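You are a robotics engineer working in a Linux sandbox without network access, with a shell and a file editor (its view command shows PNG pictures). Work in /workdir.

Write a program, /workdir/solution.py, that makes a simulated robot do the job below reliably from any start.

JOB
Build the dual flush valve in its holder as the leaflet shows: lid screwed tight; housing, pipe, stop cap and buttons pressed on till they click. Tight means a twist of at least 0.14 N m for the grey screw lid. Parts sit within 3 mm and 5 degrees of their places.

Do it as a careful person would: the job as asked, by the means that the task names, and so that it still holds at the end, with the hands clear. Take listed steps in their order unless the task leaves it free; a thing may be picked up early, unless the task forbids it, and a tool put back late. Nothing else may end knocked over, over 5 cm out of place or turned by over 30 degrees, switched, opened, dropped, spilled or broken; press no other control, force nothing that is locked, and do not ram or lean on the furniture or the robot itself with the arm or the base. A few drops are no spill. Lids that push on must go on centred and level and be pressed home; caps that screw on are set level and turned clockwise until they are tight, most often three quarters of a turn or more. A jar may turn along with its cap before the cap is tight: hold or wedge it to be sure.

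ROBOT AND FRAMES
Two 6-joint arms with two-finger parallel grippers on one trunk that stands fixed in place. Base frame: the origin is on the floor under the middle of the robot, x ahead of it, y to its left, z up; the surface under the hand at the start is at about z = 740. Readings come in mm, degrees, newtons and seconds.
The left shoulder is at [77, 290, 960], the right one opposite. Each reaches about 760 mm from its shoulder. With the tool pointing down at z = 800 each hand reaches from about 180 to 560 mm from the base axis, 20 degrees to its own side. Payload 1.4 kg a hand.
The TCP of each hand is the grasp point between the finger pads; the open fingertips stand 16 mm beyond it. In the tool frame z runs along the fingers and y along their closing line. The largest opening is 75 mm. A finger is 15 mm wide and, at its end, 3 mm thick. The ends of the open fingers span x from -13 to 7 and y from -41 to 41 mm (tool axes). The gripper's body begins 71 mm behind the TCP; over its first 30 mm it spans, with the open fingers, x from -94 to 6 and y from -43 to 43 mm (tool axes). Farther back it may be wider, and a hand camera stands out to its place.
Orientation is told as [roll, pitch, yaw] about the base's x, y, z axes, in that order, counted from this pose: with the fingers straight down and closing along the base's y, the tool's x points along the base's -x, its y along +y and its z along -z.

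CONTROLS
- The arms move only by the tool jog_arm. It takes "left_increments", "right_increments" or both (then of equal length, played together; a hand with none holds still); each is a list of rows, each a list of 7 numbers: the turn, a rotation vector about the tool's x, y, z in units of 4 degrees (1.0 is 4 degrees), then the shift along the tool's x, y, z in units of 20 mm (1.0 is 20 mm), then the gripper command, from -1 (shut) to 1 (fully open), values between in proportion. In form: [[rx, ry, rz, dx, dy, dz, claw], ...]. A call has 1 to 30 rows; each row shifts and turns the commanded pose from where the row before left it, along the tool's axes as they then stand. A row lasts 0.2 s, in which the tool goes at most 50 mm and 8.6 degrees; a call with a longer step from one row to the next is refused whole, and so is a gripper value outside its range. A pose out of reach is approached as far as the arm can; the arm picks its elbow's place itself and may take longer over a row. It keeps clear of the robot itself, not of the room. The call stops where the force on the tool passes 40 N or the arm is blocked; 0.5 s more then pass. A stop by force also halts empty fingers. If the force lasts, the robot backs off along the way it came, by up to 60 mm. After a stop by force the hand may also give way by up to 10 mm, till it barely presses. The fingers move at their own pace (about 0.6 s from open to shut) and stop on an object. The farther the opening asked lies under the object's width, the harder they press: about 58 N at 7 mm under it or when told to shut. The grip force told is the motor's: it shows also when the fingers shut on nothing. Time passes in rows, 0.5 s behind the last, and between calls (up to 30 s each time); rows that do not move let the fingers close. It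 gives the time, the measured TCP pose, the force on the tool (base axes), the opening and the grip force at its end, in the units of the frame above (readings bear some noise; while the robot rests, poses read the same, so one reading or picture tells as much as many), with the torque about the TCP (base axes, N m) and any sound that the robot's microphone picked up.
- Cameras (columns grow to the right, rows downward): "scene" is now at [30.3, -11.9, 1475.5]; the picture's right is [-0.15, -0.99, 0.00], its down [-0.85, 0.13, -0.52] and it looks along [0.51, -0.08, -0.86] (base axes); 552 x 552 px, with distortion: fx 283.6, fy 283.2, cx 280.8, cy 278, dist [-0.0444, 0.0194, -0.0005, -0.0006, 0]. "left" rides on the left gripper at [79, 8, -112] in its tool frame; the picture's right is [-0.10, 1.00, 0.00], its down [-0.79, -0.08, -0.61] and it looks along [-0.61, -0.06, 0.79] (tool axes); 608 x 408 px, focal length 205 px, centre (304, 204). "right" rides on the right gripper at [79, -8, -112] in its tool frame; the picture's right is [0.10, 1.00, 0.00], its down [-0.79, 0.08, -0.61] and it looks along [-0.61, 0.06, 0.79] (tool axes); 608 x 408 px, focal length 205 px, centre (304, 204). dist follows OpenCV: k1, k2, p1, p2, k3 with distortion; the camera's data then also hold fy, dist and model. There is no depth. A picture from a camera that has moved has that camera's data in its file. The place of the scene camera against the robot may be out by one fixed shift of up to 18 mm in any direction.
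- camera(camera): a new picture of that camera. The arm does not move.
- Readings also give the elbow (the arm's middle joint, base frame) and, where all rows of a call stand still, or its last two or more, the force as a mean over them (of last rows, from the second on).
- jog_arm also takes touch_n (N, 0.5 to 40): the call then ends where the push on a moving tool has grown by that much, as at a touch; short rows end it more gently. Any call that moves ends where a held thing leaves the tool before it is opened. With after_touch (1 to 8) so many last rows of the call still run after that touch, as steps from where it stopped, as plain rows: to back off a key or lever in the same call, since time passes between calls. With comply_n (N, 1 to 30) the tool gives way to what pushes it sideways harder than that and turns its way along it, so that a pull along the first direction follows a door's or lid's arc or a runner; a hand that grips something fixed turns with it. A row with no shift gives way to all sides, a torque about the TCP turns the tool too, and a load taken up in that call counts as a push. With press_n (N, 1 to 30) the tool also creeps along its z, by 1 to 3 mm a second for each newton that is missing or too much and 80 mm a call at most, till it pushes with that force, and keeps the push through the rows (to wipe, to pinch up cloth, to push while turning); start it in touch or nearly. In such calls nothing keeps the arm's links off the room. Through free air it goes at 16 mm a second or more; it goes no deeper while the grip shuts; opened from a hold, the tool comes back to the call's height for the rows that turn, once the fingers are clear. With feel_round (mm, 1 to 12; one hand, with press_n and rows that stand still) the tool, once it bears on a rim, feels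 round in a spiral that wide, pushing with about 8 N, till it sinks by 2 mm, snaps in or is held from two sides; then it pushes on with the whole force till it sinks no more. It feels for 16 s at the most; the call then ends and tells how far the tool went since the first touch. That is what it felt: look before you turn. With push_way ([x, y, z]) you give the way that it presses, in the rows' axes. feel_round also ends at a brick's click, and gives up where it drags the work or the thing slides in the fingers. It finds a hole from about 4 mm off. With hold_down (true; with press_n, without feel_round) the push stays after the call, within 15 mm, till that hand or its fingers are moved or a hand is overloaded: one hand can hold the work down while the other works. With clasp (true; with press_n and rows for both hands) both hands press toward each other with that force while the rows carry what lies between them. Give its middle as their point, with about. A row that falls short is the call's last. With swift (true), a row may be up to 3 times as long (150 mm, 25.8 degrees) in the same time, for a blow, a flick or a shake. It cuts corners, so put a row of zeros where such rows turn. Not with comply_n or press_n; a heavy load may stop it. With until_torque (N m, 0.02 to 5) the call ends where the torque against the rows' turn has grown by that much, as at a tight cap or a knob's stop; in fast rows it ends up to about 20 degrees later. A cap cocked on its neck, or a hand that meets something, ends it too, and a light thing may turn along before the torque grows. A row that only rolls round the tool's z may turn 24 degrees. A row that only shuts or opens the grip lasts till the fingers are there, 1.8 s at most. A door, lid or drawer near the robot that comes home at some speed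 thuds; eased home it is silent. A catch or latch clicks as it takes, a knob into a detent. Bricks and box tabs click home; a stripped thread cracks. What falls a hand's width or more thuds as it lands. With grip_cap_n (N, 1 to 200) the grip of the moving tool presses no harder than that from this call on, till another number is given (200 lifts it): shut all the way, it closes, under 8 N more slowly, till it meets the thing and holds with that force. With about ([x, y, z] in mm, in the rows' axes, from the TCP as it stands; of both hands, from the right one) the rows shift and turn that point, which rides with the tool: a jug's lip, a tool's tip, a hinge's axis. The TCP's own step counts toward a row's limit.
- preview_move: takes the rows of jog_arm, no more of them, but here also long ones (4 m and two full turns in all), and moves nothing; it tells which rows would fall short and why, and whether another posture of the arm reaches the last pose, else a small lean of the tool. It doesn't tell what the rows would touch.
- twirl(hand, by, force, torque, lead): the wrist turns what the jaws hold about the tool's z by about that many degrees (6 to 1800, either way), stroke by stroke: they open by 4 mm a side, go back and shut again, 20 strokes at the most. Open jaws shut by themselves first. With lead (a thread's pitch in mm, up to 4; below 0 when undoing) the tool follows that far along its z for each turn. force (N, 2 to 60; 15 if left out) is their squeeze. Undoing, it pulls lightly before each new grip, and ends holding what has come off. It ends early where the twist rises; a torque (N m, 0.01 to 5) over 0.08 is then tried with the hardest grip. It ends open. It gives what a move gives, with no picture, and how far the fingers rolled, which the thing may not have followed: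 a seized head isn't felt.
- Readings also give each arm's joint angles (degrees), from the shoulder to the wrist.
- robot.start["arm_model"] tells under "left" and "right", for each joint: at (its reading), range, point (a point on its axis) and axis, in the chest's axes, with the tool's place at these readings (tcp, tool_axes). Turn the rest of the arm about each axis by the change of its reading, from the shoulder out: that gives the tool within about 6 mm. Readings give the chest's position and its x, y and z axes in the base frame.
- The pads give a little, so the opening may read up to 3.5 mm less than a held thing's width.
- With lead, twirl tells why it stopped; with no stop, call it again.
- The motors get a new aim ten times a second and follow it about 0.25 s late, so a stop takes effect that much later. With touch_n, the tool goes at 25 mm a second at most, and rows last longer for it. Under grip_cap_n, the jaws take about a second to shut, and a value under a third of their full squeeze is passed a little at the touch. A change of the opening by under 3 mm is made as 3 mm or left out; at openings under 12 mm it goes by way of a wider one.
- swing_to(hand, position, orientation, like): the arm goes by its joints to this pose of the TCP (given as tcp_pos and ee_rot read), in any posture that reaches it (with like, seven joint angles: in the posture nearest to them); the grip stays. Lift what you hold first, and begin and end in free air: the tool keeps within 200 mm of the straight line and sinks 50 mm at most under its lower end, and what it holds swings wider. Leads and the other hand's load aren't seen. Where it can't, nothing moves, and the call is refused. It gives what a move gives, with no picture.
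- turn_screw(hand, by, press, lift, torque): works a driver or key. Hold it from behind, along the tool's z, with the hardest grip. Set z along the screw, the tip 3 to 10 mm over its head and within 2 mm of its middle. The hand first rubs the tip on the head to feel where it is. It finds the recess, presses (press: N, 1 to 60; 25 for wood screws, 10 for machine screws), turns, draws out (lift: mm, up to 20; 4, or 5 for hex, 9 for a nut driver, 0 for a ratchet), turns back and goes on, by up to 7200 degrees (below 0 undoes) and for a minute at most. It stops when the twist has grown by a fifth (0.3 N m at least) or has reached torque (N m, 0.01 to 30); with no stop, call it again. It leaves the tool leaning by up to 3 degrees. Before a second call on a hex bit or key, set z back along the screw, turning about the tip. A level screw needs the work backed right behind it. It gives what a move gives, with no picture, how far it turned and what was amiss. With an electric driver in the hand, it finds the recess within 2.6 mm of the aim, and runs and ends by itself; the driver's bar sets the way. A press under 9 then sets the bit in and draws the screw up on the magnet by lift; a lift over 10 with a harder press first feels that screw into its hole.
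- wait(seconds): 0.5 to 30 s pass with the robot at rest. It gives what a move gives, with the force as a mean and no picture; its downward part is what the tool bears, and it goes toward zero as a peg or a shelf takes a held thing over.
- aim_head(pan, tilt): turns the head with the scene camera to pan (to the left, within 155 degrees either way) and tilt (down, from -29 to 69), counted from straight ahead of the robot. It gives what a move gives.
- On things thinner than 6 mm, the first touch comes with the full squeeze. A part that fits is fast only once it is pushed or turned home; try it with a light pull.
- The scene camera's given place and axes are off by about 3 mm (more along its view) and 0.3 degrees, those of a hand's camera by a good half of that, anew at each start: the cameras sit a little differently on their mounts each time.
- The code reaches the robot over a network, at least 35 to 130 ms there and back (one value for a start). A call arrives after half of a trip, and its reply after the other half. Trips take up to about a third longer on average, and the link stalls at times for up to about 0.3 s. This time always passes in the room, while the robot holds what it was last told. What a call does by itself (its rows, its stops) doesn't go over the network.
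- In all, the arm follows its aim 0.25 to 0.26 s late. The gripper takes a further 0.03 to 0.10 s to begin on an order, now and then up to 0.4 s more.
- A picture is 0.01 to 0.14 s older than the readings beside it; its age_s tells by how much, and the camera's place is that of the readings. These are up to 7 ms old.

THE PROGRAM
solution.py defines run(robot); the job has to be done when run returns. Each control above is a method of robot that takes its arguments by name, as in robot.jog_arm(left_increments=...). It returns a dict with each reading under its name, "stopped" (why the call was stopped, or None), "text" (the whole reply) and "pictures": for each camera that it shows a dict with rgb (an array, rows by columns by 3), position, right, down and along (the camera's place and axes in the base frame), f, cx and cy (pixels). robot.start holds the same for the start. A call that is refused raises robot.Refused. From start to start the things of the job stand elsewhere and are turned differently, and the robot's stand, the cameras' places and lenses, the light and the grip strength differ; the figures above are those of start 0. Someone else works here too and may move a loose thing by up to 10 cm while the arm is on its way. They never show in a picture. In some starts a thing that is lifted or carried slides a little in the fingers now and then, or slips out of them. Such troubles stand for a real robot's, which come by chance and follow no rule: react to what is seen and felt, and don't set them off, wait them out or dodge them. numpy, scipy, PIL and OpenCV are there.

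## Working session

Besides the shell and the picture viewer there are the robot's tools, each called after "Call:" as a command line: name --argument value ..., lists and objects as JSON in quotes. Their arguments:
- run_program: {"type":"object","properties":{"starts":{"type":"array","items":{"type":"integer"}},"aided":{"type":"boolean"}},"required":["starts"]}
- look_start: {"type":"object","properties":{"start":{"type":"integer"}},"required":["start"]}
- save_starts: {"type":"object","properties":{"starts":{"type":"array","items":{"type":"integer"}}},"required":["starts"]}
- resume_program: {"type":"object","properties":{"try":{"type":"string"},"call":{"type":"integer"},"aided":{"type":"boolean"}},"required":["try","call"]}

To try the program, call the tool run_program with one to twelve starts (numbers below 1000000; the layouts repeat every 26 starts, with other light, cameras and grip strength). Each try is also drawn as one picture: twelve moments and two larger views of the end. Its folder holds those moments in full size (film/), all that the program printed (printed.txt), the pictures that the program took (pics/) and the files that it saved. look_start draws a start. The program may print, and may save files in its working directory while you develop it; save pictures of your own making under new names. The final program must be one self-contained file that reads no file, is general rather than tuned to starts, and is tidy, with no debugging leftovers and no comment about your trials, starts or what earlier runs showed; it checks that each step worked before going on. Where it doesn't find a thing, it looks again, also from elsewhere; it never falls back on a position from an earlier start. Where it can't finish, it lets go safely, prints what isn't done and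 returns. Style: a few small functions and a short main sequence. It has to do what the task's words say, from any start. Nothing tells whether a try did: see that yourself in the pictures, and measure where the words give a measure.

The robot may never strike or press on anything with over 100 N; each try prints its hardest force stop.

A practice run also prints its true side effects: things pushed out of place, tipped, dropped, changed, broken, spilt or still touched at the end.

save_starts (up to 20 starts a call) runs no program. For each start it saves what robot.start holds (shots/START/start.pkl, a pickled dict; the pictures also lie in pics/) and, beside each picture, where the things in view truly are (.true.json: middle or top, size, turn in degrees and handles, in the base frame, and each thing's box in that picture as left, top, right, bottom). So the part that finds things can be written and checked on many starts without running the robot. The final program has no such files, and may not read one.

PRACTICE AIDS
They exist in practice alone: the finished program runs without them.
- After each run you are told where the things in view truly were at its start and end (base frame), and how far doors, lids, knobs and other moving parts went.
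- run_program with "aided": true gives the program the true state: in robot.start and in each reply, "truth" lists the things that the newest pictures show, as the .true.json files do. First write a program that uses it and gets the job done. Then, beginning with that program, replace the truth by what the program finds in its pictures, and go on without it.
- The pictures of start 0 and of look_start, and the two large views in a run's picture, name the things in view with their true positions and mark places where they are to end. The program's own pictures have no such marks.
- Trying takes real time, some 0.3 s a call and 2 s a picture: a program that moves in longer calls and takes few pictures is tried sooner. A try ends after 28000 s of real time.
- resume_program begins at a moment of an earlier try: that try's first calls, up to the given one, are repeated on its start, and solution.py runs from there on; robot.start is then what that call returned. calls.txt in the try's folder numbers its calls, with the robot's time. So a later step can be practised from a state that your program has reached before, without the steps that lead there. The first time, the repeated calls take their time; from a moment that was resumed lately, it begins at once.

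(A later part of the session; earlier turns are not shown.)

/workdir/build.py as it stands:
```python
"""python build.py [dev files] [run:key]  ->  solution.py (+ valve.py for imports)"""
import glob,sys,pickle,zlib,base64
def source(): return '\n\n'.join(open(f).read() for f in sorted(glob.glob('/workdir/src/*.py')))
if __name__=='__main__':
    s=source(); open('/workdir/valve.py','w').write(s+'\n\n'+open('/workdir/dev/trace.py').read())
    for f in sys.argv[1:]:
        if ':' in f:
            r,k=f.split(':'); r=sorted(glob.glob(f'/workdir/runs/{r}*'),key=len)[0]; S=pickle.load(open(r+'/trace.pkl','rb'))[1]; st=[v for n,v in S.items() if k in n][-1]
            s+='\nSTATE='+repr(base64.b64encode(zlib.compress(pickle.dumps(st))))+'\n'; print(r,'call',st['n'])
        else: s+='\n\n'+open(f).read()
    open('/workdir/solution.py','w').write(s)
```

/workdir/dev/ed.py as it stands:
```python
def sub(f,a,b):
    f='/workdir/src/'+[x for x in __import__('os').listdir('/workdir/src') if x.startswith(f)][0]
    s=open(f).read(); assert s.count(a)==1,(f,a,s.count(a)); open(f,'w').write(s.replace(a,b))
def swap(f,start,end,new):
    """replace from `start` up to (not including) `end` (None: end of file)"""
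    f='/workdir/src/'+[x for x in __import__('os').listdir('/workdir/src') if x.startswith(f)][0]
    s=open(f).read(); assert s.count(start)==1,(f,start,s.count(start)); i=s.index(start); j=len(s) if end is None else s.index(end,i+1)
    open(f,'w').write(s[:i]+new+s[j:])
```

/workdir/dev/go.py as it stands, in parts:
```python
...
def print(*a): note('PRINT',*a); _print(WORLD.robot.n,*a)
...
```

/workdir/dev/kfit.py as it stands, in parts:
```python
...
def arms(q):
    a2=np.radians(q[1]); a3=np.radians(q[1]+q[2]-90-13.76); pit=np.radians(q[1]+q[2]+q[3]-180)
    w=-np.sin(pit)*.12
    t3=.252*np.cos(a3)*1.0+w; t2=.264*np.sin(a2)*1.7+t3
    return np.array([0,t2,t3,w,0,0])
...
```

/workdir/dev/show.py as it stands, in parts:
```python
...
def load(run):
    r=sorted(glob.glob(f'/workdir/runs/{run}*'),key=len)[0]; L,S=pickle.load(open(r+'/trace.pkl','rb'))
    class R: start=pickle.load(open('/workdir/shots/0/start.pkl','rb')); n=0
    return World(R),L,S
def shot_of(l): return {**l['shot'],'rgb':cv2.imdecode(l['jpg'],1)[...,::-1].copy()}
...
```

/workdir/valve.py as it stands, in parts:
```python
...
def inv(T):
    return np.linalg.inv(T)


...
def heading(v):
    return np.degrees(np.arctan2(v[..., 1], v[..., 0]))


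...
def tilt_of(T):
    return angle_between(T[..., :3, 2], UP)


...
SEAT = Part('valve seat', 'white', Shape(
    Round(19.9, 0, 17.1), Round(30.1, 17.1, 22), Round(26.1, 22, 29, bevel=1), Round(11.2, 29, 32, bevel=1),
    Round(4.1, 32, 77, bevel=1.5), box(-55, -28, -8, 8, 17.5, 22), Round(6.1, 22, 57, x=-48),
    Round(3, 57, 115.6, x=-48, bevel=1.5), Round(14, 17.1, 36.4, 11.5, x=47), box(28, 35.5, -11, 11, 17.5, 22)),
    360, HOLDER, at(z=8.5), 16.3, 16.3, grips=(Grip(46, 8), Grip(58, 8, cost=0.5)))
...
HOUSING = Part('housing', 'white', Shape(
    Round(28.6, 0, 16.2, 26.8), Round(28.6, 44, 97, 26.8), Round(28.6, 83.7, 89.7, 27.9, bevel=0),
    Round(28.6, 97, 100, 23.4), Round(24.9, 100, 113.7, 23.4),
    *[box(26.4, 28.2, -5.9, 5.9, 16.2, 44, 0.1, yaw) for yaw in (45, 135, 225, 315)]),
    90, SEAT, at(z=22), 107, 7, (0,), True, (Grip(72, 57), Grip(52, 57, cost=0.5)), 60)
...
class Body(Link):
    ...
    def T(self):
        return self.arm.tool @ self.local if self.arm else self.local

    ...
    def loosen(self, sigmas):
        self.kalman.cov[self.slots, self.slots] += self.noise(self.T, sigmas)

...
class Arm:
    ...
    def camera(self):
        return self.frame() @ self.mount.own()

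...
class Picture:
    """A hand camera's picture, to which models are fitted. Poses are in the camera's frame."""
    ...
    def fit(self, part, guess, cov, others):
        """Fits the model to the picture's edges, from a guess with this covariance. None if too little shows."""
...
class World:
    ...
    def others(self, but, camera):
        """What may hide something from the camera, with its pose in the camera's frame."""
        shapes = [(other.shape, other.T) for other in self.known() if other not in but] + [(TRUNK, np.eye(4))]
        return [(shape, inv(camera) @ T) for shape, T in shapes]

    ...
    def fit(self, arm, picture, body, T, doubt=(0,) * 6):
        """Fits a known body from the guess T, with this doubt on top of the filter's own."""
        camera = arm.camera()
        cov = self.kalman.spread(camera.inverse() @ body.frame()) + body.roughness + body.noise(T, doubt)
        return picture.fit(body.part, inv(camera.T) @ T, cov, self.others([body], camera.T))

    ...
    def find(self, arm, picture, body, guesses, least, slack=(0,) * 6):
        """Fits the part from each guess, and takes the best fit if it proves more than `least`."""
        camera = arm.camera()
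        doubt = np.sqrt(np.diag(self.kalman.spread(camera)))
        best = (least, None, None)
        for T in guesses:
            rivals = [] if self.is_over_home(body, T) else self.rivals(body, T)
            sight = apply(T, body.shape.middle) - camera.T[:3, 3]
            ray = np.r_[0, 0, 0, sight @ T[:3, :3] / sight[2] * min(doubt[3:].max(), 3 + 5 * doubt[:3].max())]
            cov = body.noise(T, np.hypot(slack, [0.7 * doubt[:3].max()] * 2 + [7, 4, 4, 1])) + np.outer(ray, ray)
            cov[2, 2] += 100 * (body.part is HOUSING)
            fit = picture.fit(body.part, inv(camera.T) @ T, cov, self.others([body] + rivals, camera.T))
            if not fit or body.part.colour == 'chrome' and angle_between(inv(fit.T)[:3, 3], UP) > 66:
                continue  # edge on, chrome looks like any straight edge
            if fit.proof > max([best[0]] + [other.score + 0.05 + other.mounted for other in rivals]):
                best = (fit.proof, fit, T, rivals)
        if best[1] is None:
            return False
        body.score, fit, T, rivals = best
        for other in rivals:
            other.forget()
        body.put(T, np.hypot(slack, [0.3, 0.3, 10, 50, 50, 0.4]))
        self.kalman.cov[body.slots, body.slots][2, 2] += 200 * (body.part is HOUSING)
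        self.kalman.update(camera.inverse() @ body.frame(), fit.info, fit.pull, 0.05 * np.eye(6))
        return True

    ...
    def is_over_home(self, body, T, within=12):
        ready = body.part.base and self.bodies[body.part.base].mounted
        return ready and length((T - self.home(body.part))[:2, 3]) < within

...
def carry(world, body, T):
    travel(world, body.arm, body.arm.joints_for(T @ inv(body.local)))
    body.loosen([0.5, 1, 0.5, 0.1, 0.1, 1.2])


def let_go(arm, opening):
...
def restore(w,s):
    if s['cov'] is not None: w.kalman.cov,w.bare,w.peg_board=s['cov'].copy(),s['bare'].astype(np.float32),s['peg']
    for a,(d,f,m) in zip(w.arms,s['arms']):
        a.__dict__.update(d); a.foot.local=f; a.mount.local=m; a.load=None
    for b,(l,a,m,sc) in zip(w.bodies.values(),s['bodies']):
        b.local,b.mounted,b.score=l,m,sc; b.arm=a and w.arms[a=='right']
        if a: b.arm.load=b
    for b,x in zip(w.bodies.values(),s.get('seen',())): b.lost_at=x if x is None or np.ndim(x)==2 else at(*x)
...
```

```bash
cd /workdir && cat src/d_filter.py src/b_parts.py
```

```text
# ---------------------------------------------------------------- estimation

class Frame:
    """A pose, and its twist for a change of the filter's state."""

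    def __init__(self, T, J):
        self.T, self.J = T, J

    def __matmul__(self, other):
        return Frame(self.T @ other.T, adjoint(other.T) @ self.J + other.J)

    def inverse(self):
        return Frame(inv(self.T), -adjoint(inv(self.T)) @ self.J)


class Filter:
    """Kalman filter over the errors of its members' estimates."""

    def __init__(self):
        self.cov, self.members = np.zeros((0, 0)), []

    def join(self, member, sigmas):
        member.slots = slice(len(self.cov), len(self.cov) + len(sigmas))
        self.cov = block_diag(self.cov, np.diag(np.square(sigmas)))
        self.members.append(member)

    def spread(self, frame):
        return frame.J @ self.cov @ frame.J.T

    def update(self, frame, info, pull, noise=0):
        """Takes in a measurement of the frame's twist: its information matrix, and that times the twist."""
        shared = self.cov @ frame.J.T
        gain = shared @ inv(np.eye(6) + info @ (frame.J @ shared + noise))
        self.cov = self.cov - gain @ info @ shared.T
        self.cov = (self.cov + self.cov.T) / 2
        for member in self.members:
            member.nudge(gain[member.slots] @ pull)

    def expect(self, frame, T, sigmas):
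        """Takes in that the frame is known to lie at T."""
        info = np.diag(1 / np.square(sigmas))
        self.update(frame, info, info @ twist(inv(frame.T) @ T))

    def redefine(self, slots, J, noise):
        """Some slots become a linear function of the state, plus noise."""
        F = np.eye(len(self.cov))
        F[slots] = J
        self.cov = F @ self.cov @ F.T
        self.cov[slots, slots] += noise


class Link:
    """A pose that the filter estimates."""

    def __init__(self, kalman, T, sigmas):
        self.kalman, self.local = kalman, T
        kalman.join(self, sigmas)

    def nudge(self, step):
        if self.local is not None:
            self.local = nudged(self.local, step)

    def own(self):
        return Frame(self.local, np.eye(len(self.kalman.cov))[self.slots])


class Body(Link):
    """What is believed about a part: where it is, and which arm holds it."""

    def __init__(self, kalman, part):
        super().__init__(kalman, None, np.zeros(6))
        self.part, self.shape = part, part.shape
        self.arm, self.mounted, self.clicked, self.score = None, False, False, 0.0
        self.lost_at, self.last_rest, self.attempt, self.bad_views = None, None, 0, []
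        self.roughness = np.diag(np.square([8 / self.shape.reach] * 3 + [0.15] * 3))  # of any fit to a picture

    @property
    def known(self):
        return self.local is not None

    @property
    def T(self):
        return self.arm.tool @ self.local if self.arm else self.local

    @property
    def centre(self):
        return apply(self.T, self.shape.middle)

    def frame(self):
        return self.arm.frame() @ self.own() if self.arm else self.own()

    def noise(self, T, sigmas):
        """Covariance of the twist at T, for errors about the part's middle or, if it is held, about the pads."""
        A = adjoint(inv(self.arm.pads if self.arm else at(*apply(T, self.shape.middle))) @ T)
        return A @ np.diag(np.square(sigmas)) @ A.T

    def put(self, T, sigmas):
        self.local, self.arm = T, None
        self.kalman.redefine(self.slots, 0, self.noise(T, sigmas))

    def loosen(self, sigmas):
        self.kalman.cov[self.slots, self.slots] += self.noise(self.T, sigmas)

    def move(self, T, sigmas):
        """The part is found to be at T, this far from where it was believed to be."""
        frame = self.own() @ Frame(inv(self.T) @ T, 0)
        self.local = frame.T
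        self.kalman.redefine(self.slots, frame.J, self.noise(T, sigmas))

    def hand_to(self, arm):
        """From now on the part moves with this arm, or with none."""
        frame = arm.frame().inverse() @ self.frame() if arm else self.frame()
        self.local, self.arm = frame.T, arm
        self.kalman.redefine(self.slots, frame.J, 0)

    def forget(self):
        self.lost_at = self.T
        self.local, self.arm, self.mounted, self.score = None, None, False, 0.0
# ---------------------------------------------------------------- the valve

@dataclass
class Grip:
    """The fingers close across the upright line through (x, 0), and reach down to z."""
    z: float
    width: float
    x: float = 0.0
    yaws: tuple = None
    cost: float = 0.0


@dataclass(eq=False)
class Part:
    name: str
    colour: str
    shape: Shape
    symmetry: int = 0         # smallest turn after which it looks the same; 0 for a round part
    base: 'Part' = None       # what it is mounted on
    place: np.ndarray = None  # its pose on that base
    entry: float = 0.0        # height over its place at which it begins to fit
    snug: float = 0.0         # height over its place at which it meets its last tight fit
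    release: tuple = (0,)     # heights over its place at which it may be let go
    clicks: bool = False
    grips: tuple = ()
    squeeze: float = 30.0


HOLDER = Part('holder', 'black', Shape(
    box(-80, 80, -50, 50, 0, 4.8, 1), Round(30.1, 4.8, 24.8, 20.3, bevel=0.8), box(-54.2, -39.9, -8, 8, 4.8, 25, 0.8),
    box(36.6, 56, -22.5, -14.6, 4.8, 35.6, 1), box(36.6, 56, 14.6, 22.5, 4.8, 35.6, 1),
    box(36.6, 56, -14.6, 14.6, 4.8, 24.8, 0.8),
    *[Round(3.9, 4.8, 6.2, x=x, y=y) for x in (-68, 68) for y in (-38, 38)]), 360)
SEAT = Part('valve seat', 'white', Shape(
    Round(19.9, 0, 17.1), Round(30.1, 17.1, 22), Round(26.1, 22, 29, bevel=1), Round(11.2, 29, 32, bevel=1),
    Round(4.1, 32, 77, bevel=1.5), box(-55, -28, -8, 8, 17.5, 22), Round(6.1, 22, 57, x=-48),
    Round(3, 57, 115.6, x=-48, bevel=1.5), Round(14, 17.1, 36.4, 11.5, x=47), box(28, 35.5, -11, 11, 17.5, 22)),
    360, HOLDER, at(z=8.5), 16.3, 16.3, grips=(Grip(46, 8), Grip(58, 8, cost=0.5)))
WASHER = Part('seal washer', 'red', Shape(Round(22, 0, 4, 11.4, bevel=0.7)),
              0, SEAT, at(z=29), 48, 3, (5,), grips=(Grip(-3, 43), Grip(1.5, 43, cost=9)), squeeze=4)
TUBE = Part('lift tube', 'grey', Shape(Round(21.3, 0, 2.8), Round(9.9, 2.8, 96, bevel=2), Round(14.5, 23.5, 28.3)),
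            0, SEAT, at(z=33), 44, 44, (0, 10, 20), grips=(Grip(45, 20), Grip(68, 20, cost=0.5)))
BLUE = Part('blue float', 'blue', Shape(Round(21.9, 0, 29.2, 10.4, bevel=1.8)),
            0, TUBE, at(z=28), 68, 68, (0, 20, 40), grips=(Grip(10, 44),))
RING = Part('ring weight', 'chrome', Shape(Round(17.1, 0, 8.9, 10.7, bevel=0.7)),
            0, TUBE, at(z=58), 38, 38, (0, 10, 20), grips=(Grip(2, 34),))
HOUSING = Part('housing', 'white', Shape(
    Round(28.6, 0, 16.2, 26.8), Round(28.6, 44, 97, 26.8), Round(28.6, 83.7, 89.7, 27.9, bevel=0),
    Round(28.6, 97, 100, 23.4), Round(24.9, 100, 113.7, 23.4),
    *[box(26.4, 28.2, -5.9, 5.9, 16.2, 44, 0.1, yaw) for yaw in (45, 135, 225, 315)]),
    90, SEAT, at(z=22), 107, 7, (0,), True, (Grip(72, 57), Grip(52, 57, cost=0.5)), 60)
GREEN = Part('green float', 'green', Shape(Round(14.8, 0, 27.2, 3.2, bevel=1.6)),
             0, SEAT, at(x=-48, z=57), 59, 59, (0, 20, 40), grips=(Grip(11, 30),))
CAP = Part('stop cap', 'yellow', Shape(Round(8, 0, 13, bevel=1.5)),
           0, SEAT, at(x=-48, z=106.5), 9, 9, (0,), True, (Grip(3, 16),), 60)
PIPE = Part('overflow pipe', 'black', Shape(Round(10.5, 0, 119.7, 8.6, bevel=0.7)),
            0, SEAT, at(x=47, z=22.5), 14, 14, (0,), True, (Grip(75, 21), Grip(100, 21, cost=0.5)), 60)
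LID = Part('screw lid', 'grey', Shape(
    Round(28.8, 0, 14.6), Round(28.1, 14.6, 17.9, 24.8),
    *[box(x - 3, x + 3, -6.8, 6.8, 14.6, 22.5) for x in (-8.9, 14.2)]),
    360, HOUSING, at(z=103.5), 10, 10, (6,), grips=(Grip(4, 57.5),))
SMALL = Part('small button', 'chrome', Shape(
    segment(23.9, 6.4, 7.7, 15.5), Round(1.9, 15, 15.55, x=14, bevel=0)),
    360, LID, at(z=14.6), 8, 8, (0,), True, (Grip(6.5, 17.5, 15.2, (90, 270)),), 60)
LARGE = Part('large button', 'chrome', Shape(
    segment(24, -3.1, 7.8, 15.6), Round(4.2, 15, 15.65, x=8.7, bevel=0)),
    360, LID, at(z=14.6, yaw=180), 8, 8, (0,), True,
    (Grip(6.5, 48, 2.5, (0, 180)), Grip(6.5, 27, 10.5, (90, 270))), 60)
STEPS = [SEAT, WASHER, TUBE, BLUE, RING, HOUSING, GREEN, CAP, PIPE, LID, SMALL, LARGE]

PEG_BOARD = Shape(
    box(-27, 143, -32, 32, 0, 8), box(-14, 14, -14, 14, 8, 16), Round(5, 8, 34, x=57), Round(8, 8, 34, x=113))
```

```bash
cd /workdir && cat src/f_vision.py src/i_plans.py
```

```text
# ---------------------------------------------------------------- pictures

# Colours as log(red / green), log(green / blue) and a small share of the log brightness against the table's.
COLOURS = {'wood': (0.21, 0.39, -0.02), 'black': (0.06, 0.04, -0.17), 'grey': (0.02, 0.02, -0.07),
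           'white': (0.01, 0.03, 0.02), 'red': (0.85, 0.12, 0), 'blue': (-0.32, -0.34, -0.04),
           'green': (-0.35, 0.45, -0.04), 'yellow': (0.13, 0.82, 0.02)}
SHADES = {'black': {'grey': 0.7}, 'grey': {'white': 0.7, 'black': 0.7}, 'white': {'grey': 0.7},
          'chrome': {'white': 1, 'grey': 1, 'black': 0.9}}
NORMAL_SAMPLES = np.random.default_rng(1).normal(size=(1500, 6)) * np.linspace(0, 1.5, 1500)[:, None] ** 0.5


def sample(image, uv):
    """Values of the image at pixel positions; zero outside it."""
    flat = uv.reshape(-1, 2).astype(np.float32)
    padded = np.resize(flat, (len(flat) // 256 + 1, 256, 2))
    values = cv2.remap(image, padded, None, cv2.INTER_LINEAR).reshape(-1, *image.shape[2:])
    return values[:len(flat)].reshape(uv.shape[:-1] + image.shape[2:])


def thinned(items, count):
    return items[::len(items) // count + 1]


@lru_cache(maxsize=None)
def gripper_depth(arm, gap, focal, width, height):
    """For each pixel of a hand camera, how far it sees before it meets its own gripper."""
    u, v = np.meshgrid(np.arange(1, width, 2) - width / 2, np.arange(1, height, 2) - height / 2)
    rays, depth = stack(u / focal, v / focal, 1), np.full(u.shape, 1e4, np.float32)
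    near = (np.abs(rays[..., 0]) < 1) & (rays[..., 1] > -0.3)
    steps = np.arange(60.0, 160, 2)
    inside = gripper_distance(apply(arm.mount.local, rays[near][:, None] * steps[:, None]), gap) < 1.5
    depth[near] = np.where(inside.any(1), steps[inside.argmax(1)], 1e4)
    return cv2.resize(depth, (width, height), interpolation=cv2.INTER_NEAREST)


@dataclass
class Edges:
    """Edge points of a model as a camera should see them."""
    points: np.ndarray   # in the part's frame
    pixels: np.ndarray
    normals: np.ndarray  # in the picture
    outer: np.ndarray    # which lie on the silhouette
    J: np.ndarray        # pixels along the normal for a twist of the part
    share: float         # how much of the silhouette is in view


@dataclass
class Fit:
    T: np.ndarray        # the part's pose in the camera's frame
    info: np.ndarray
    pull: np.ndarray
    score: float         # how well the edges agree
    proof: float         # the same, cut for a part that is largely hidden or off its colour


class Picture:
    """A hand camera's picture, to which models are fitted. Poses are in the camera's frame."""

    def __init__(self, shot, arm):
        self.focal, self.centre = shot['f'], np.array([shot['cx'], shot['cy']]) - 0.5
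        self.rgb = cv2.GaussianBlur(shot['rgb'].astype(np.float32), (0, 0), 0.6)
        self.depth = gripper_depth(arm, round(arm.gap), self.focal, *self.rgb.shape[1::-1]).copy()
        self.depth[:3] = self.depth[-3:] = self.depth[:, :3] = self.depth[:, -3:] = 0
        self.faint = (3 + 0.05 * self.rgb.mean(2, keepdims=True))
        self.dx, self.dy = (cv2.Scharr(self.rgb, -1, *order) / 32 / self.faint for order in ((1, 0), (0, 1)))
        self.classes, self.maps = self.classify(), {}

    def classify(self):
        """Each pixel's chance of being of each colour. The grey gripper serves as the white reference."""
        logs = np.log(self.rgb + 4)
        hue = -np.diff(logs, axis=2)
        hue -= np.median(hue[-78:-8, 250:360], axis=(0, 1))
        wood = length(hue - COLOURS['wood'][:2]) < 0.12
        light = np.median(logs[wood, 0]) if wood.sum() > 500 else np.log(170)
        values = np.dstack([hue, 0.15 * (logs.max(2) - light)])
        chances = {name: np.exp(-length(values - np.float32(c)) / 0.035) + 1e-30 for name, c in COLOURS.items()}
        total = sum(chances.values())
        return {name: (chance / total).astype(np.float32) for name, chance in chances.items()}

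    def tint(self, colour, blur=0.7):
        if (colour, blur) not in self.maps:
            shades = {**SHADES.get(colour, {}), colour: 1}
            chance = sum(share * self.classes[name] for name, share in shades.items() if name in self.classes)
            self.maps[colour, blur] = cv2.GaussianBlur(chance, (0, 0), blur)
        return self.maps[colour, blur]

    def directions(self, blur):
        """The edges' directions, as doubled angles so that dark-light and light-dark agree."""
        if blur not in self.maps:
            xx, yy, xy = (self.dx ** 2).sum(2), (self.dy ** 2).sum(2), (self.dx * self.dy).sum(2)
            field = np.dstack([xx - yy, 2 * xy]) / (xx + yy + 1.5)[..., None]
            self.maps[blur] = cv2.GaussianBlur(field, (0, 0), blur)
        return self.maps[blur]

    def project(self, points):
        return points[..., :2] / np.maximum(points[..., 2:], 1) * self.focal + self.centre

    def in_view(self, points, others=()):
        seen = (points[..., 2] > 30) & (points[..., 2] < sample(self.depth, self.project(points).round()))
        for shape, T in others:
            if seen.any() and length(np.cross(unit(points[seen]), apply(T, shape.middle))).min() < shape.reach:
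                seen[seen] = ~shape.hides(apply(inv(T), points[seen]), inv(T)[:3, 3], -0.5)
        return seen

    def cover(self, shapes):
        """Which pixels these shapes take up, roughly."""
        mask = np.zeros(self.depth.shape, np.float32)
        for points in (apply(T, shape.cloud[:300]) for shape, T in shapes):
            if points[:, 2].min() > 30:
                cv2.fillConvexPoly(mask, cv2.convexHull(self.project(points).astype(np.int32)), 1)
        return mask

    def edges(self, shape, T, others):
        p, normal, outer = shape.outline(inv(T)[:3, 3])
        points, N = apply(T, p), normal @ T[:3, :3].T
        pixels, seen = self.project(points), self.in_view(points, others)
        share = seen[outer].mean() if outer.any() else 0.0
        inner, rim = np.flatnonzero(seen & ~outer), np.flatnonzero(seen & outer)
        if len(inner) and len(rim):
            apart, nearest = cKDTree(pixels[rim]).query(pixels[inner])
            seen[inner[(apart < 3) & (np.abs((N[rim[nearest]] * N[inner]).sum(1)) > 0.7)]] = False
        p, N, normal = p[seen], N[seen], normal[seen]
        rate = normal * self.focal / (points[seen, 2] * length(N[:, :2]))[:, None]
        return Edges(p, pixels[seen], unit(N[:, :2]), outer[seen], np.c_[RAD * np.cross(p, rate), rate], share)

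    def peaks(self, edges, span):
        """Offsets along each normal at which the picture has an edge, and how clear each is."""
        offsets = np.arange(-span, span + 0.1, 0.5)
        uv = edges.pixels[:, None] + offsets[:, None] * edges.normals[:, None]
        dx, dy, nx, ny = sample(self.dx, uv), sample(self.dy, uv), *edges.normals.T[..., None, None]
        across, along = cv2.GaussianBlur(length(dx * nx + dy * ny), (3, 1), 0), length(dx * ny - dy * nx)
        left, middle, right = across[:, :-2], across[:, 1:-1], across[:, 2:]
        peak = (middle > left) & (middle >= right) & (middle > 2 * along[:, 1:-1])
        offsets = offsets[1:-1] + peak * 0.25 * (left - right) / np.minimum(left + right - 2 * middle, -1e-6)
        return offsets, peak * middle ** 2 / (middle ** 2 + 1)

    def coloured(self, part, T):
        """Points of the part that should show its colour. Chrome mirrors the table except on top."""
        cloud = part.shape.cloud
        if part.colour == 'chrome':
            cloud = cloud[cloud[:, 2] > cloud[:, 2].max() - 1.5]
        return cloud[:120]

    def search(self, part, T, cov, edges, others):
        """The best of many poses drawn about T, in ever closer rounds."""
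        keep = thinned(np.flatnonzero(edges.outer), 110), thinned(np.flatnonzero(~edges.outer), 50)
        keep = np.concatenate(keep)
        points, normals = edges.points[keep], edges.normals[keep]
        doubled = np.c_[normals[:, 0] ** 2 - normals[:, 1] ** 2, 2 * normals.prod(1)] / len(keep)
        inside = self.coloured(part, T)
        inside = inside[self.in_view(apply(T, inside), others)][:40]
        draws = NORMAL_SAMPLES @ np.linalg.cholesky(cov).T * [1, 1, part.symmetry > 0, 1, 1, 1]
        spread, best, size = np.sqrt(((edges.J @ cov) * edges.J).sum(1).mean()), np.zeros(6), 1.0
        while spread * size > 1.2:
            blur = float(np.clip(np.round(spread * size / 3), 1, 6))
            steps = best + size * draws
            poses = nudged(T, steps)
            score = (sample(self.directions(blur), self.project(apply(poses, points))) * doubled).sum((1, 2))
            score *= 1 + 0.5 * blur
            if len(inside):
                score += sample(self.tint(part.colour, blur), self.project(apply(poses, inside))).mean(1)
            best = steps[np.argmax(score - 0.004 * ((steps @ inv(cov)) * steps).sum(1))]
            size /= 2.5
        return best

    def fit(self, part, guess, cov, others):
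        """Fits the model to the picture's edges, from a guess with this covariance. None if too little shows."""
        cov = cov + np.diag([0, 0, 400 * (part.symmetry == 0), 0, 0, 0])
        T, prior = guess, inv(cov)
        for span, sigma in ((0, 0), (4, 1.6), (3, 0.9), (2.5, 0.6)):
            edges = self.edges(part.shape, T, others)
            if edges.share < 0.2 or edges.outer.sum() < 6:
                return None
            if not span:
                T = nudged(T, self.search(part, T, cov, edges, others))
                continue
            offsets, clear = self.peaks(edges, span)
            J, step = np.c_[edges.J, edges.outer], np.zeros(7)
            trust = np.where(edges.outer, 1, 0.5) * min(0.3, 50 / len(J)) / sigma ** 2
            off = np.r_[twist(inv(guess) @ T), 0]
            stiff = block_diag(prior, 1 / 0.2 ** 2)
            for _ in range(5):
                near = clear * np.exp(-0.5 * ((offsets - (J @ step)[:, None]) / sigma) ** 2)
                found = near.sum(1) / (near.sum(1) + 0.25)
                miss = (near * offsets).sum(1) / (near.sum(1) + 1e-9)
                info, pull = (J.T * found * trust) @ J, J.T @ (found * trust * miss)
                step = np.linalg.solve(info + stiff, pull - stiff @ off)
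            T = nudged(T, step[:6])
        spill = info[:6, 6] / (info[6, 6] + stiff[6, 6])
        info, pull = info[:6, :6] - np.outer(spill, info[6, :6]), pull[:6] - spill * pull[6]
        inside = apply(T, self.coloured(part, T))
        inside = inside[self.in_view(inside, others)]
        colour = sample(self.tint(part.colour), self.project(inside)).mean() if len(inside) else 0.5
        support = np.average(found, weights=np.where(edges.outer, 1, 0.4)) / 0.75
        score = support * min(1, 0.55 + 0.65 * colour)
        return Fit(T, info, pull + info @ off[:6], score, score * min(1, 0.3 + edges.share) * min(1, 0.3 + colour))
# ---------------------------------------------------------------- choosing grasps

YAWS = np.arange(0, 360, 15)
DETOUR = 6.0  # the cost of setting a part down to take it anew


@dataclass
class Grasp:
    arm: Arm
    T: np.ndarray  # the tool's pose in the part's frame
    width: float
    rise: float    # how far over it the fingers clear the part


def crowding(clearance):
    return np.where(clearance > -1.5, 16 * np.exp(-clearance.clip(-2) / 2.2), np.inf)


def slant(tools):
    """How far the fingers are from pointing straight down."""
    return 180 - tilt_of(tools)


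@lru_cache(maxsize=None)
def grasps(part, lying=False):
    """For each grip, its tool poses in the part's frame by yaw and tilt, and what each costs.

    From along its axis a camera can't tell how a round part leans, nor from the side where a chrome one is."""
    tilts = np.arange(-142.5, 143, 7.5) if lying else np.r_[-45:40:7.5, 42:61:3]
    lean = pitched(180 - tilts) @ pose(shift=-PAD)
    lean = at(z=(-apply(lean, FINGERTIP)[..., 2].min(1)).clip(6, 9)) @ lean
    poses = np.array([at(grip.x, 0, grip.z, YAWS)[:, None] @ lean for grip in part.grips])
    costs = np.array([np.where(np.isin(YAWS, grip.yaws or YAWS), grip.cost, np.inf) for grip in part.grips])
    off_axis = angle_between(apply(poses, CAMERA_BODY) - part.shape.middle, UP)
    costs = costs[..., None] + (part.symmetry < 360) * part.shape.high[2] / 20 * np.exp(-(off_axis / 18) ** 2)
    costs += (part.colour == 'chrome') * ((off_axis - 60).clip(0) / 20) ** 2
    for grip, tools, cost in zip(part.grips, poses, costs):
        for rise in (0, 15, 30):
            points = apply(inv(at(z=rise) @ tools), part.shape.cloud[:400])
            cost += crowding(hand_distance(points, grip.width + 14, 0).min(-1)) / 3
    return poses, costs


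def strain(arm, tools, gap, rise, room):
    """How awkward it is to come down by `rise` to each tool pose; infinite where it can't be done."""
    flat = tools.reshape(-1, 4, 4)
    cost = np.full(len(flat), np.inf)
    ok = np.flatnonzero((slant(flat) < 66) & (hand_height(flat, gap) > 0.5))
    ok = ok[leeway(arm.joints_for(flat[ok])) > 1.5]
    free = np.minimum(leeway(arm.joints_for(flat[ok])), leeway(arm.joints_for(lifted(flat[ok], rise))) + 1)
    ok, free = ok[free > 1.5], free[free > 1.5]
    if len(ok):
        stages = [lifted(flat[ok], z) for z in np.linspace(0, rise, int(rise / 20) + 2)]
        clear = [room.for_hand(arm, stage, gap) for stage in stages]
        clear += [room.for_arm(arm, arm.joints_for(stage)) for stage in (stages[0], stages[-1])]
        clear += [apply(flat[ok], CAMERA_BODY)[:, 2] - TABLE - 20]
        lean = (slant(flat[ok]) / 45) ** 2 + (flat[ok, 2, 1] / 0.3) ** 2
        cost[ok] = 8 / free + lean + crowding(np.min(clear, axis=0))
    return cost.reshape(tools.shape[:-2])


def rise_over(part, T, grip):
    return max(36, apply(T, part.shape.cloud)[:, 2].max() - apply(T, np.array([grip.x, 0, grip.z]))[2] + 14)


def taking(room, arm, part, T, tools, grip):
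    """The cost of taking the part at T with each of these tool poses, given in its own frame."""
    return strain(arm, T @ tools, min(grip.width + 16, WIDEST), rise_over(part, T, grip), room)


def home_yaws(part):
    return YAWS[YAWS % (part.symmetry or 15) == 0]


def blindness(world, arm, tools, target, body):
    """The cost of each tool pose from which the target is hidden, or near which there has been trouble."""
    eyes = apply(tools, arm.mount.local[:3, 3]).reshape(-1, 3)
    hidden = [shape.hides(apply(inv(T), eyes), apply(inv(T), target)) for shape, T in world.others([body], np.eye(4))]
    tried = sum(3 * np.exp(-(length(eyes - eye) / 60) ** 2) for eye in body.bad_views)
    return (5 * np.any(hidden, axis=0) + tried).reshape(tools.shape[:-2])


def mounting(world, arm, part, tools, width):
    """The cost of mounting the part with each tool pose, and the height over its place at which to let go."""
    body, heights = world.bodies[part], np.array(part.release)
    room = Room(world, body)
    costs = np.array([strain(arm, at(z=z) @ tools, width + 8, part.entry + 22 - z, room) + z / 15 for z in heights])
    blind = blindness(world, arm, at(z=part.snug + 5) @ tools, apply(world.home(part), UP * (part.snug + 2)), body)
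    return costs.min(0) + blind + (slant(tools) / (20 if part.clicks else 40)) ** 2, heights[costs.argmin(0)]


def free_rests(world, body, T):
    """The part as it rests at T, turned every way, at places on the bare table with room all round."""
    room = cv2.distanceTransform(np.uint8(world.bare > 0.5), cv2.DIST_L2, 5) * 5
    need = 45 if tilt_of(T) < 45 else 15 + body.shape.reach
    spots = GRID[::3, ::3][room[::3, ::3] > need]
    clear = Room(world, body).nearest(spots + 15 * UP)
    spots, clear = spots[clear > need + 10], clear[clear > need + 10]
    reach = np.min([length((spots - arm.foot.local[:3, 3])[:, :2]) for arm in world.arms], axis=0)
    merit = clear.clip(0, 90) - 0.3 * np.abs(reach - 420) - 0.1 * length(spots - world.bodies[HOLDER].T[:3, 3])
    chosen = []
    for spot in spots[np.argsort(-merit)]:
        if len(chosen) < 8 and all(length(spot - other) > 80 for other in chosen):
            chosen.append(spot)
    T = at(*-apply(T, body.shape.middle)[:2]) @ T
    return np.array([at(x, y, 0, YAWS) @ T for x, y, _ in chosen]).reshape(-1, 4, 4)


def plan(world, body):
    """The grasp for the part's next move, and the pose to set it down at if it can't go home at once."""
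    part, room = body.part, Room(world)
    poses, costs = grasps(part, tilt_of(body.T) > 45)

    def table(rate):
        """Costs by arm, grip, yaw and tilt."""
        return np.array([[rate(arm, tools, grip) for grip, tools in zip(part.grips, poses)]
                         for arm in world.arms]) + costs

    take = table(lambda arm, tools, grip: taking(room, arm, part, body.T, tools, grip)
                 + 2.5 * blindness(world, arm, body.T @ tools, body.centre, body))
    give = table(lambda arm, tools, grip: mounting(world, arm, part, world.home(part) @ tools, grip.width)[0])
    give = np.min([np.roll(give, -yaw // 15, axis=2) for yaw in home_yaws(part)], axis=0)
    total, rest = take + give, None
    if total.min() > 2 * DETOUR:
        total, rest = by_detour(world, body, table, take, give)
    if np.isinf(total.min()):
        body.forget()
        raise Trouble(f'no arm can bring the {part.name} to its place')
    arm, grip, yaw, tilt = np.unravel_index(total.argmin(), total.shape)
    T, grip = poses[grip, yaw, tilt], part.grips[grip]
    return Grasp(world.arms[arm], T, grip.width, rise_over(part, body.T, grip)), rest


def by_detour(world, body, table, take, give):
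    """The cost of each first grasp if the part may be set down on its way, and the best first resting pose."""
    room, rests = Room(world, body), free_rests(world, body, resting(body.part, 0))

    def stop(rest):
        return table(lambda arm, tools, grip: taking(room, arm, body.part, rest, tools, grip))

    stops = [np.roll(first, -turn, axis=2) for first in map(stop, rests[::len(YAWS)]) for turn in range(len(YAWS))]
    if tilt_of(body.T) > 45:
        lying = free_rests(world, body, body.T)[::2]
        rests, stops = np.vstack([rests, lying]), stops + [stop(rest) for rest in lying]
    if not stops:
        return take + give, None
    stops, onward = np.reshape(stops, (len(rests), -1)), give.ravel()
    for _ in range(3):
        through = stops + (stops + onward).min(1, keepdims=True) + DETOUR
        onward = np.minimum(give.ravel(), through.min(0))
    best = np.argmin(take.ravel() + onward)
    rest = None if onward[best] == give.flat[best] else rests[through[:, best].argmin()]
    return take + onward.reshape(take.shape), rest
```

```bash
cd /workdir && cat /tmp/f.py; cat dev/trace.py | head -80; ls runs | tail -40; nproc
```

```text
import sys; sys.path.insert(0,'/workdir/dev'); sys.path.insert(0,'/workdir')
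from show import *
def setup(run,i,key):
    w,L,S=load(run); restore(w,S[key]); l=L[i-1]; restore(w,l['state']); a=w.arms[l['arm']=='right']; return w,l,a,Picture(shot_of(l),a)
if __name__=='__main__':
    part=[p for p in STEPS if p.name==sys.argv[3]][0]
    w,l,a,pic=setup(sys.argv[1],int(sys.argv[2]),part.name); b=w.bodies[part]; print(l['truth'][part.name]['centre'],l['truth'][part.name]['yaw'],b.known,l['seek'])
    g=w.candidates(pic,a.camera().T,b,likely_poses(part,True))
    f0=Picture.fit
    def f(s,*x):
        r=f0(s,*x); print('   fit',r and (round(r.score,2),round(r.proof,2),apply(a.camera().T@r.T,part.shape.middle),heading((a.camera().T@r.T)[:3,0]))); return r
    Picture.fit=f
    for T in g: print(apply(T,part.shape.middle),tilt_of(T),heading(T[:3,0]),[o.part.name for o in w.rivals(b,T)]); w.find(a,pic,b,[T],2)
import pickle, time, base64, zlib, sys
np.set_printoptions(suppress=True,precision=1,linewidth=200)
NAMES=dict(zip(['valve seat','red seal washer','grey lift tube','blue float','steel ring weight','white valve housing','green float','yellow stop cap','black overflow pipe','grey screw lid','small flush button','large flush button'],STEPS))
PARTS=[HOLDER]+STEPS
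TRACE=[]; LOOKS=[]; STATES={}; WORLD=None; TRUTH={}
class Counted:
    def __init__(s,robot): s.r=robot; s.start=robot.start; s.Refused=robot.Refused; s.n=0; s.pics=0
    def __getattr__(s,name):
        def call(**kw):
            s.n+=1; r=getattr(s.r,name)(**kw); s.last=r
            for t in r.get('truth',[]):
                if t['name'] in NAMES: TRUTH[NAMES[t['name']]]=t
            if name!='camera' and said(r['text']) and said(r['text'])!=['taken']: note('   said',said(r['text']))
            return r
        return call
def said(text): return [l for l in text.split('\n') if l and not l.startswith(('left_','right_','chest','head','time','right joints','left joints','stops so far'))]
def note(*a): TRACE.append(f'{WORLD.robot.n if WORLD else 0} p{len(LOOKS)} '+' '.join(f'{x:.2f}' if isinstance(x,float) else str(x) for x in a))
_look=World.look
def look(w,arm,seek=(),doubts=None):
    who=sys._getframe(1); body=who.f_locals.get('body') or getattr(who.f_locals.get('self'),'body',None); before=body.T if body and body.known else None
    sc=_look(w,arm,seek,doubts); sc2={b.part:s for b,s in sc.items()}
    ok,jpg=cv2.imencode('.jpg',w.robot.last['pictures'][arm.name]['rgb'][...,::-1],[1,97,cv2.IMWRITE_JPEG_SAMPLING_FACTOR,cv2.IMWRITE_JPEG_SAMPLING_FACTOR_444])
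    shot={k:v for k,v in w.robot.last['pictures'][arm.name].items() if k!='rgb'}
    LOOKS.append(dict(jpg=jpg,shot=shot,arm=arm.name,state=state(w,False),scores={p.name:s for p,s in sc2.items()},body=body and body.part.name,truth={p.name:t for p,t in TRUTH.items()},seek=[b.part.name for b in seek]))
    if body and body.known:
        t=TRUTH.get(body.part); b=w.bodies[body.part.base] if body.part.base else body
        ends=np.array([[0,0,0],[0,0,body.shape.high[2]]]) if body.part.symmetry==0 else body.shape.cloud[:30]; jump=0 if before is None else length(apply(body.T,ends)-apply(before,ends)).max()
        note('   look',body.part.name,sc.get(body),'base',sc.get(b),'gap',round(arm.gap),*(('JUMP',jump) if jump>3 else ()),*(('off',offset(w,body)) if body.part.base and b.known and length(offset(w,body)[:2])<15 else ()),*(('err',body.centre-t['centre'],'true',t['centre'],t['tilt'],t['yaw']) if t else ()))
    return sc
World.look=look
ARM=('q','gap','aim','command','seen_at','opening','way','sag','errors')
def state(w,full=True):
    return dict(cov=w.kalman.cov.copy() if full else None,bare=w.bare.astype(np.float16) if full else None,peg=w.peg_board if full else None,n=w.robot.n,
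        arms=[({k:np.copy(getattr(a,k)) if isinstance(getattr(a,k),np.ndarray) else getattr(a,k) for k in ARM},a.foot.local,a.mount.local) for a in w.arms],
        bodies=[(b.local,b.arm and b.arm.name,b.mounted,b.score) for b in w.bodies.values()],seen=[b.lost_at for b in w.bodies.values()])
def restore(w,s):
    if s['cov'] is not None: w.kalman.cov,w.bare,w.peg_board=s['cov'].copy(),s['bare'].astype(np.float32),s['peg']
    for a,(d,f,m) in zip(w.arms,s['arms']):
        a.__dict__.update(d); a.foot.local=f; a.mount.local=m; a.load=None
    for b,(l,a,m,sc) in zip(w.bodies.values(),s['bodies']):
        b.local,b.mounted,b.score=l,m,sc; b.arm=a and w.arms[a=='right']
        if a: b.arm.load=b
    for b,x in zip(w.bodies.values(),s.get('seen',())): b.lost_at=x if x is None or np.ndim(x)==2 else at(*x)
def keep(w,key): STATES[key]=state(w); note('== state',key)
def begin(robot):
    global WORLD
    r=Counted(robot)
    if 'STATE' in globals():
        s=pickle.loads(zlib.decompress(base64.b64decode(STATE))); r.start={**robot.start,'pictures':s['shots']}
        for h in s['shots'].values(): h['rgb']=np.full((408,608,3),100,np.uint8)
        World.align_camera=lambda *a:None
        WORLD=World(r); restore(WORLD,s); r.n=s['n']
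    else: WORLD=World(r)
    return WORLD
def finish():
    shots={h:{k:v for k,v in WORLD.robot.start['pictures'][h].items() if k!='rgb'} for h in('left','right')}
    for s in STATES.values(): s['shots']=shots
    open('trace.txt','w').write('\n'.join(TRACE)+'\n'); pickle.dump((LOOKS,STATES),open('trace.pkl','wb'))
def _off(arm):
    b=arm.load
    if b and WORLD and b.known and b.part.base and WORLD.bodies[b.part.base].known:
        o=offset(WORLD,b)
        if length(o[:2])<15: return o
def traced(owner,name,fmt=None):
    f=owner[name] if isinstance(owner,dict) else getattr(owner,name,None)
    if f is None: return
    def g(*a,**k):
        inner=sys._getframe(1).f_code.co_name=='settle'; n=WORLD.robot.n if WORLD else 0
        try: r=f(*a,**k)
        except Trouble as e:
            if not getattr(e,'told',0): note('  TROUBLE in',name,e); e.told=1
            raise
        if WORLD and not inner:
            if fmt: note(name,*fmt(r,*a))
            else:
                o=_off(next(x for x in a if isinstance(x,Arm)))
                if o is not None: note(' ',name,o,*([f'x{WORLD.robot.n-n}'] if name=='settle' else [next(x for x in a if isinstance(x,Arm)).load.clicked] if name=='press' else []))
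        return r
    if isinstance(owner,dict): owner[name]=g
    else: setattr(owner,name,g)
036_start10
036_start11
036_start12
036_start13
036_start14
036_start15
036_start16
036_start17
036_start18
036_start19
036_start20
036_start21
037_start16
038_start16
039_start100
039_start101
039_start102
039_start103
039_start104
039_start105
039_start106
039_start107
039_start108
039_start109
039_start110
039_start111
040_start109
041_start109
042_start112
042_start113
042_start114
042_start115
042_start116
042_start117
042_start118
042_start119
042_start120
042_start121
042_start122
042_start123
2
```

```bash
cd /workdir && python build.py >/dev/null; cat > /tmp/roll.py <<'E'
import sys; sys.path.insert(0,'/workdir/dev'); sys.path.insert(0,'/workdir')
from show import *
wrap=lambda a:(a+45)%90-45
for run in sys.argv[1:]:
    w,L,S=load(run)
    if 'housing' not in S: continue
    restore(w,S['housing']); out=[]
    for i,l in enumerate(L):
        if l['body']!='housing': continue
        restore(w,l['state']); b=w.bodies[HOUSING]
        if not(b.known and b.arm and tilt_of(b.T)<20 and w.is_over_home(b,b.T)): continue
        a=w.arms[l['arm']=='right']; pic=Picture(shot_of(l),a); cam=a.camera().T
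        f=pic.fit(HOUSING,inv(cam)@b.T,np.diag(np.square([.3,.3,8,.4,.4,.4])),w.others([b],cam))
        if not f: out.append('None'); continue
        t=l['truth']; tr=t['housing']['yaw']-t['valve seat']['yaw']; sy=heading(w.bodies[SEAT].T[:3,0])
        out.append('%.0f/%.0f(%.1f)'%(wrap(heading(b.T[:3,0])-sy-tr),wrap(heading((cam@f.T)[:3,0])-sy-tr),max(f.info[2,2],1e-4)**-.5))
    print(run,*out,flush=True)
E
ls runs | grep -E '^(039|042)' | head -12 | xargs python /tmp/roll.py > /tmp/r1.txt 2>&1 &
ls runs | grep -E '^(039|042)' | tail -12 | xargs python /tmp/roll.py > /tmp/r2.txt 2>&1; wait; cat /tmp/r1.txt /tmp/r2.txt
```

```text
039_start100 -0/-0(0.7) 0/0(0.6) 0/0(0.7) 0/0(0.7) 1/1(0.7) 1/1(0.7) 1/1(0.6) 1/1(0.6) 1/1(0.7) 1/1(0.7) 0/0(0.7) 1/1(0.7) 1/1(0.6) 1/1(0.7) 1/1(0.7) 1/1(0.7) 1/0(0.7) 1/1(0.7) 1/1(0.6) 1/1(0.6) 0/0(0.6) 1/1(0.6) 1/1(0.6) 1/1(0.6) 1/1(0.6) -0/0(0.6) 0/0(0.6) -0/0(0.6) 0/-0(0.6) -0/0(0.6) 1/1(0.6)
039_start101 -0/0(0.9) -1/-0(0.9) -0/1(0.8) -1/-0(0.8) -1/-0(0.8) -1/-1(0.7)
039_start102 0/0(0.6) 0/0(0.6) -0/-0(0.6) 0/0(0.6) 0/0(0.6)
039_start103 1/0(0.6) 1/1(0.7) 1/1(0.7) 1/1(0.6) 1/1(0.6)
039_start104 -1/-0(0.8) -1/-1(0.8) -1/-1(0.9) -0/-1(0.7) -0/-1(0.8)
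039_start105 -1/-1(0.9) -1/-3(1.0) -1/-1(0.9) -0/-0(0.8) -0/-0(0.8) -1/-1(0.8)
039_start106 0/0(0.7) -0/-0(0.7) -1/-1(0.7) -1/-1(0.7) -1/-1(0.7) 0/0(0.7)
039_start107 0/1(0.8) 0/2(0.8) 0/1(0.8) -0/1(0.7) 0/1(0.7)
039_start108 0/0(0.8) 0/0(0.6) 0/0(0.6) -1/-1(0.6) -1/-1(0.6)
039_start109 0/1(0.8) 1/1(0.9) 1/0(0.8) 1/0(0.8) 1/1(0.7)
039_start110 -0/-0(0.6) -0/-0(0.6) 0/1(0.6) 0/0(0.6) 0/0(0.6) 0/0(0.6) 0/0(0.6)
039_start111 -0/1(0.7) 0/1(0.7) 1/1(0.6) 1/1(0.6) 0/-0(0.6)
042_start112 0/0(0.7) -0/-1(0.7) 0/-0(0.6) 0/0(0.7) 0/0(0.6) -0/0(0.6)
042_start113 1/1(0.8) 0/0(0.8) -0/0(0.8) 0/1(0.8) -0/-0(0.8) 0/-1(0.8) -0/-1(0.8) 0/1(0.8) -0/1(0.8) 0/1(0.8) 0/0(0.7)
042_start114 -0/-0(0.5) -0/-0(0.5) -1/-1(0.6) 0/-0(0.6) -0/-1(0.6) 1/1(0.6) 1/1(0.6) 1/1(0.6) 1/0(0.6) -0/-0(0.5)
042_start115 0/1(0.7) 1/1(0.7) 1/1(0.7) 1/1(0.6) 1/1(0.6)
042_start116 7/-0(0.7) 7/-0(0.7) 6/1(0.7) 6/0(0.6) 5/-0(0.6) 6/0(0.6) 4/-1(0.6)
042_start117 -0/-0(0.7) -0/-0(0.6) 0/0(0.6) -0/-0(0.6) -0/-0(0.6) -0/-0(0.6) 0/-0(0.6) 1/1(0.6)
042_start118 0/0(0.6) 0/0(0.6) 0/0(0.6) 0/0(0.6) 1/1(0.7)
042_start119
042_start120 1/1(0.8) 1/1(0.9) 0/-0(0.9) 1/0(0.8) 1/0(0.8) 1/0(0.8) 0/-0(0.8) 0/-0(0.8) 0/-0(0.8)
042_start121 -1/-3(1.1) -1/-1(1.2) -1/4(2.6) -1/-2(3.1) -1/-4(4.5)
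042_start122 -1/-1(0.8) -1/-1(0.8) 0/0(0.8) 0/-0(0.8) -0/-0(0.8) 0/-0(0.8)
042_start123 -0/-0(0.8) -0/-0(0.8) -1/0(0.8) -0/-0(0.9) -1/-1(0.8) -1/-1(0.7)
```

```bash
cd /workdir && PYTHONPATH=dev python - <<'E'
from ed import *
sub('d','''    def move(self, T, sigmas):''','''    def loosen_roll(self):
        """The housing rolls at a touch, and only its windows show it."""
        self.kalman.cov[self.slots, self.slots][2, 2] += 100 * (self.part is HOUSING)

    def move(self, T, sigmas):''')
sub('g','''        self.kalman.cov[body.slots, body.slots][2, 2] += 200 * (body.part is HOUSING)
''','''        body.loosen_roll()
''')
sub('j','''    body.loosen([0.5, 1, 0.5, 0.1, 0.1, 1.2])
''','''    body.loosen([0.5, 1, 0.5, 0.1, 0.1, 1.2])
    body.loosen_roll()
''')
E
python build.py; cat dev/lid.sh dev/st.sh; ls runs/042_start116; cat runs/042_start116/printed.txt | tail -30
```

```text
#!/bin/bash
for d in /workdir/runs/$1_start*; do echo -n "-- ${d##*start}: "; grep -E "stroke " $d/trace.txt | sed -e 's/^[0-9]* p[0-9]* *//; s/\.0\+\b//g; s/^stroke //; s/\[[^,]*,[^,]*, /z/; s/\]//' | tr '\n' '|'; echo; done
#!/bin/bash
# dev/st.sh RUN : dips and wiggles per part
for d in /workdir/runs/$1_start*; do echo -n "-- ${d##*start}:"; grep -E " (dip|wiggle|press) |== state" $d/trace.txt | sed -e 's/^[0-9]* p[0-9]* *//; s/  */ /g; s/\[ /[/; s/ \]/]/; s/== state \(valve \|seal \|lift \|stop \|overflow \|screw \)\?\([a-z]*\).*/| \2/; s/dip \[[^ ]* [^ ]* /d[/; s/wiggle \[[^ ]* [^ ]* /w[/; s/press .* True/P/; s/press .* False/p/; s/\. / /g; s/\.\]/]/; s/\[//; s/\]//' | tr '\n' ' ' | cut -c1-${2:-600}; echo; done
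calls.txt
film
film.png
pics
printed.txt
solution.py
trace.pkl
trace.txt
201 Trying again: the housing is not where it was.
659 The valve is built.
1820 s 150 pics 193 cpu
```

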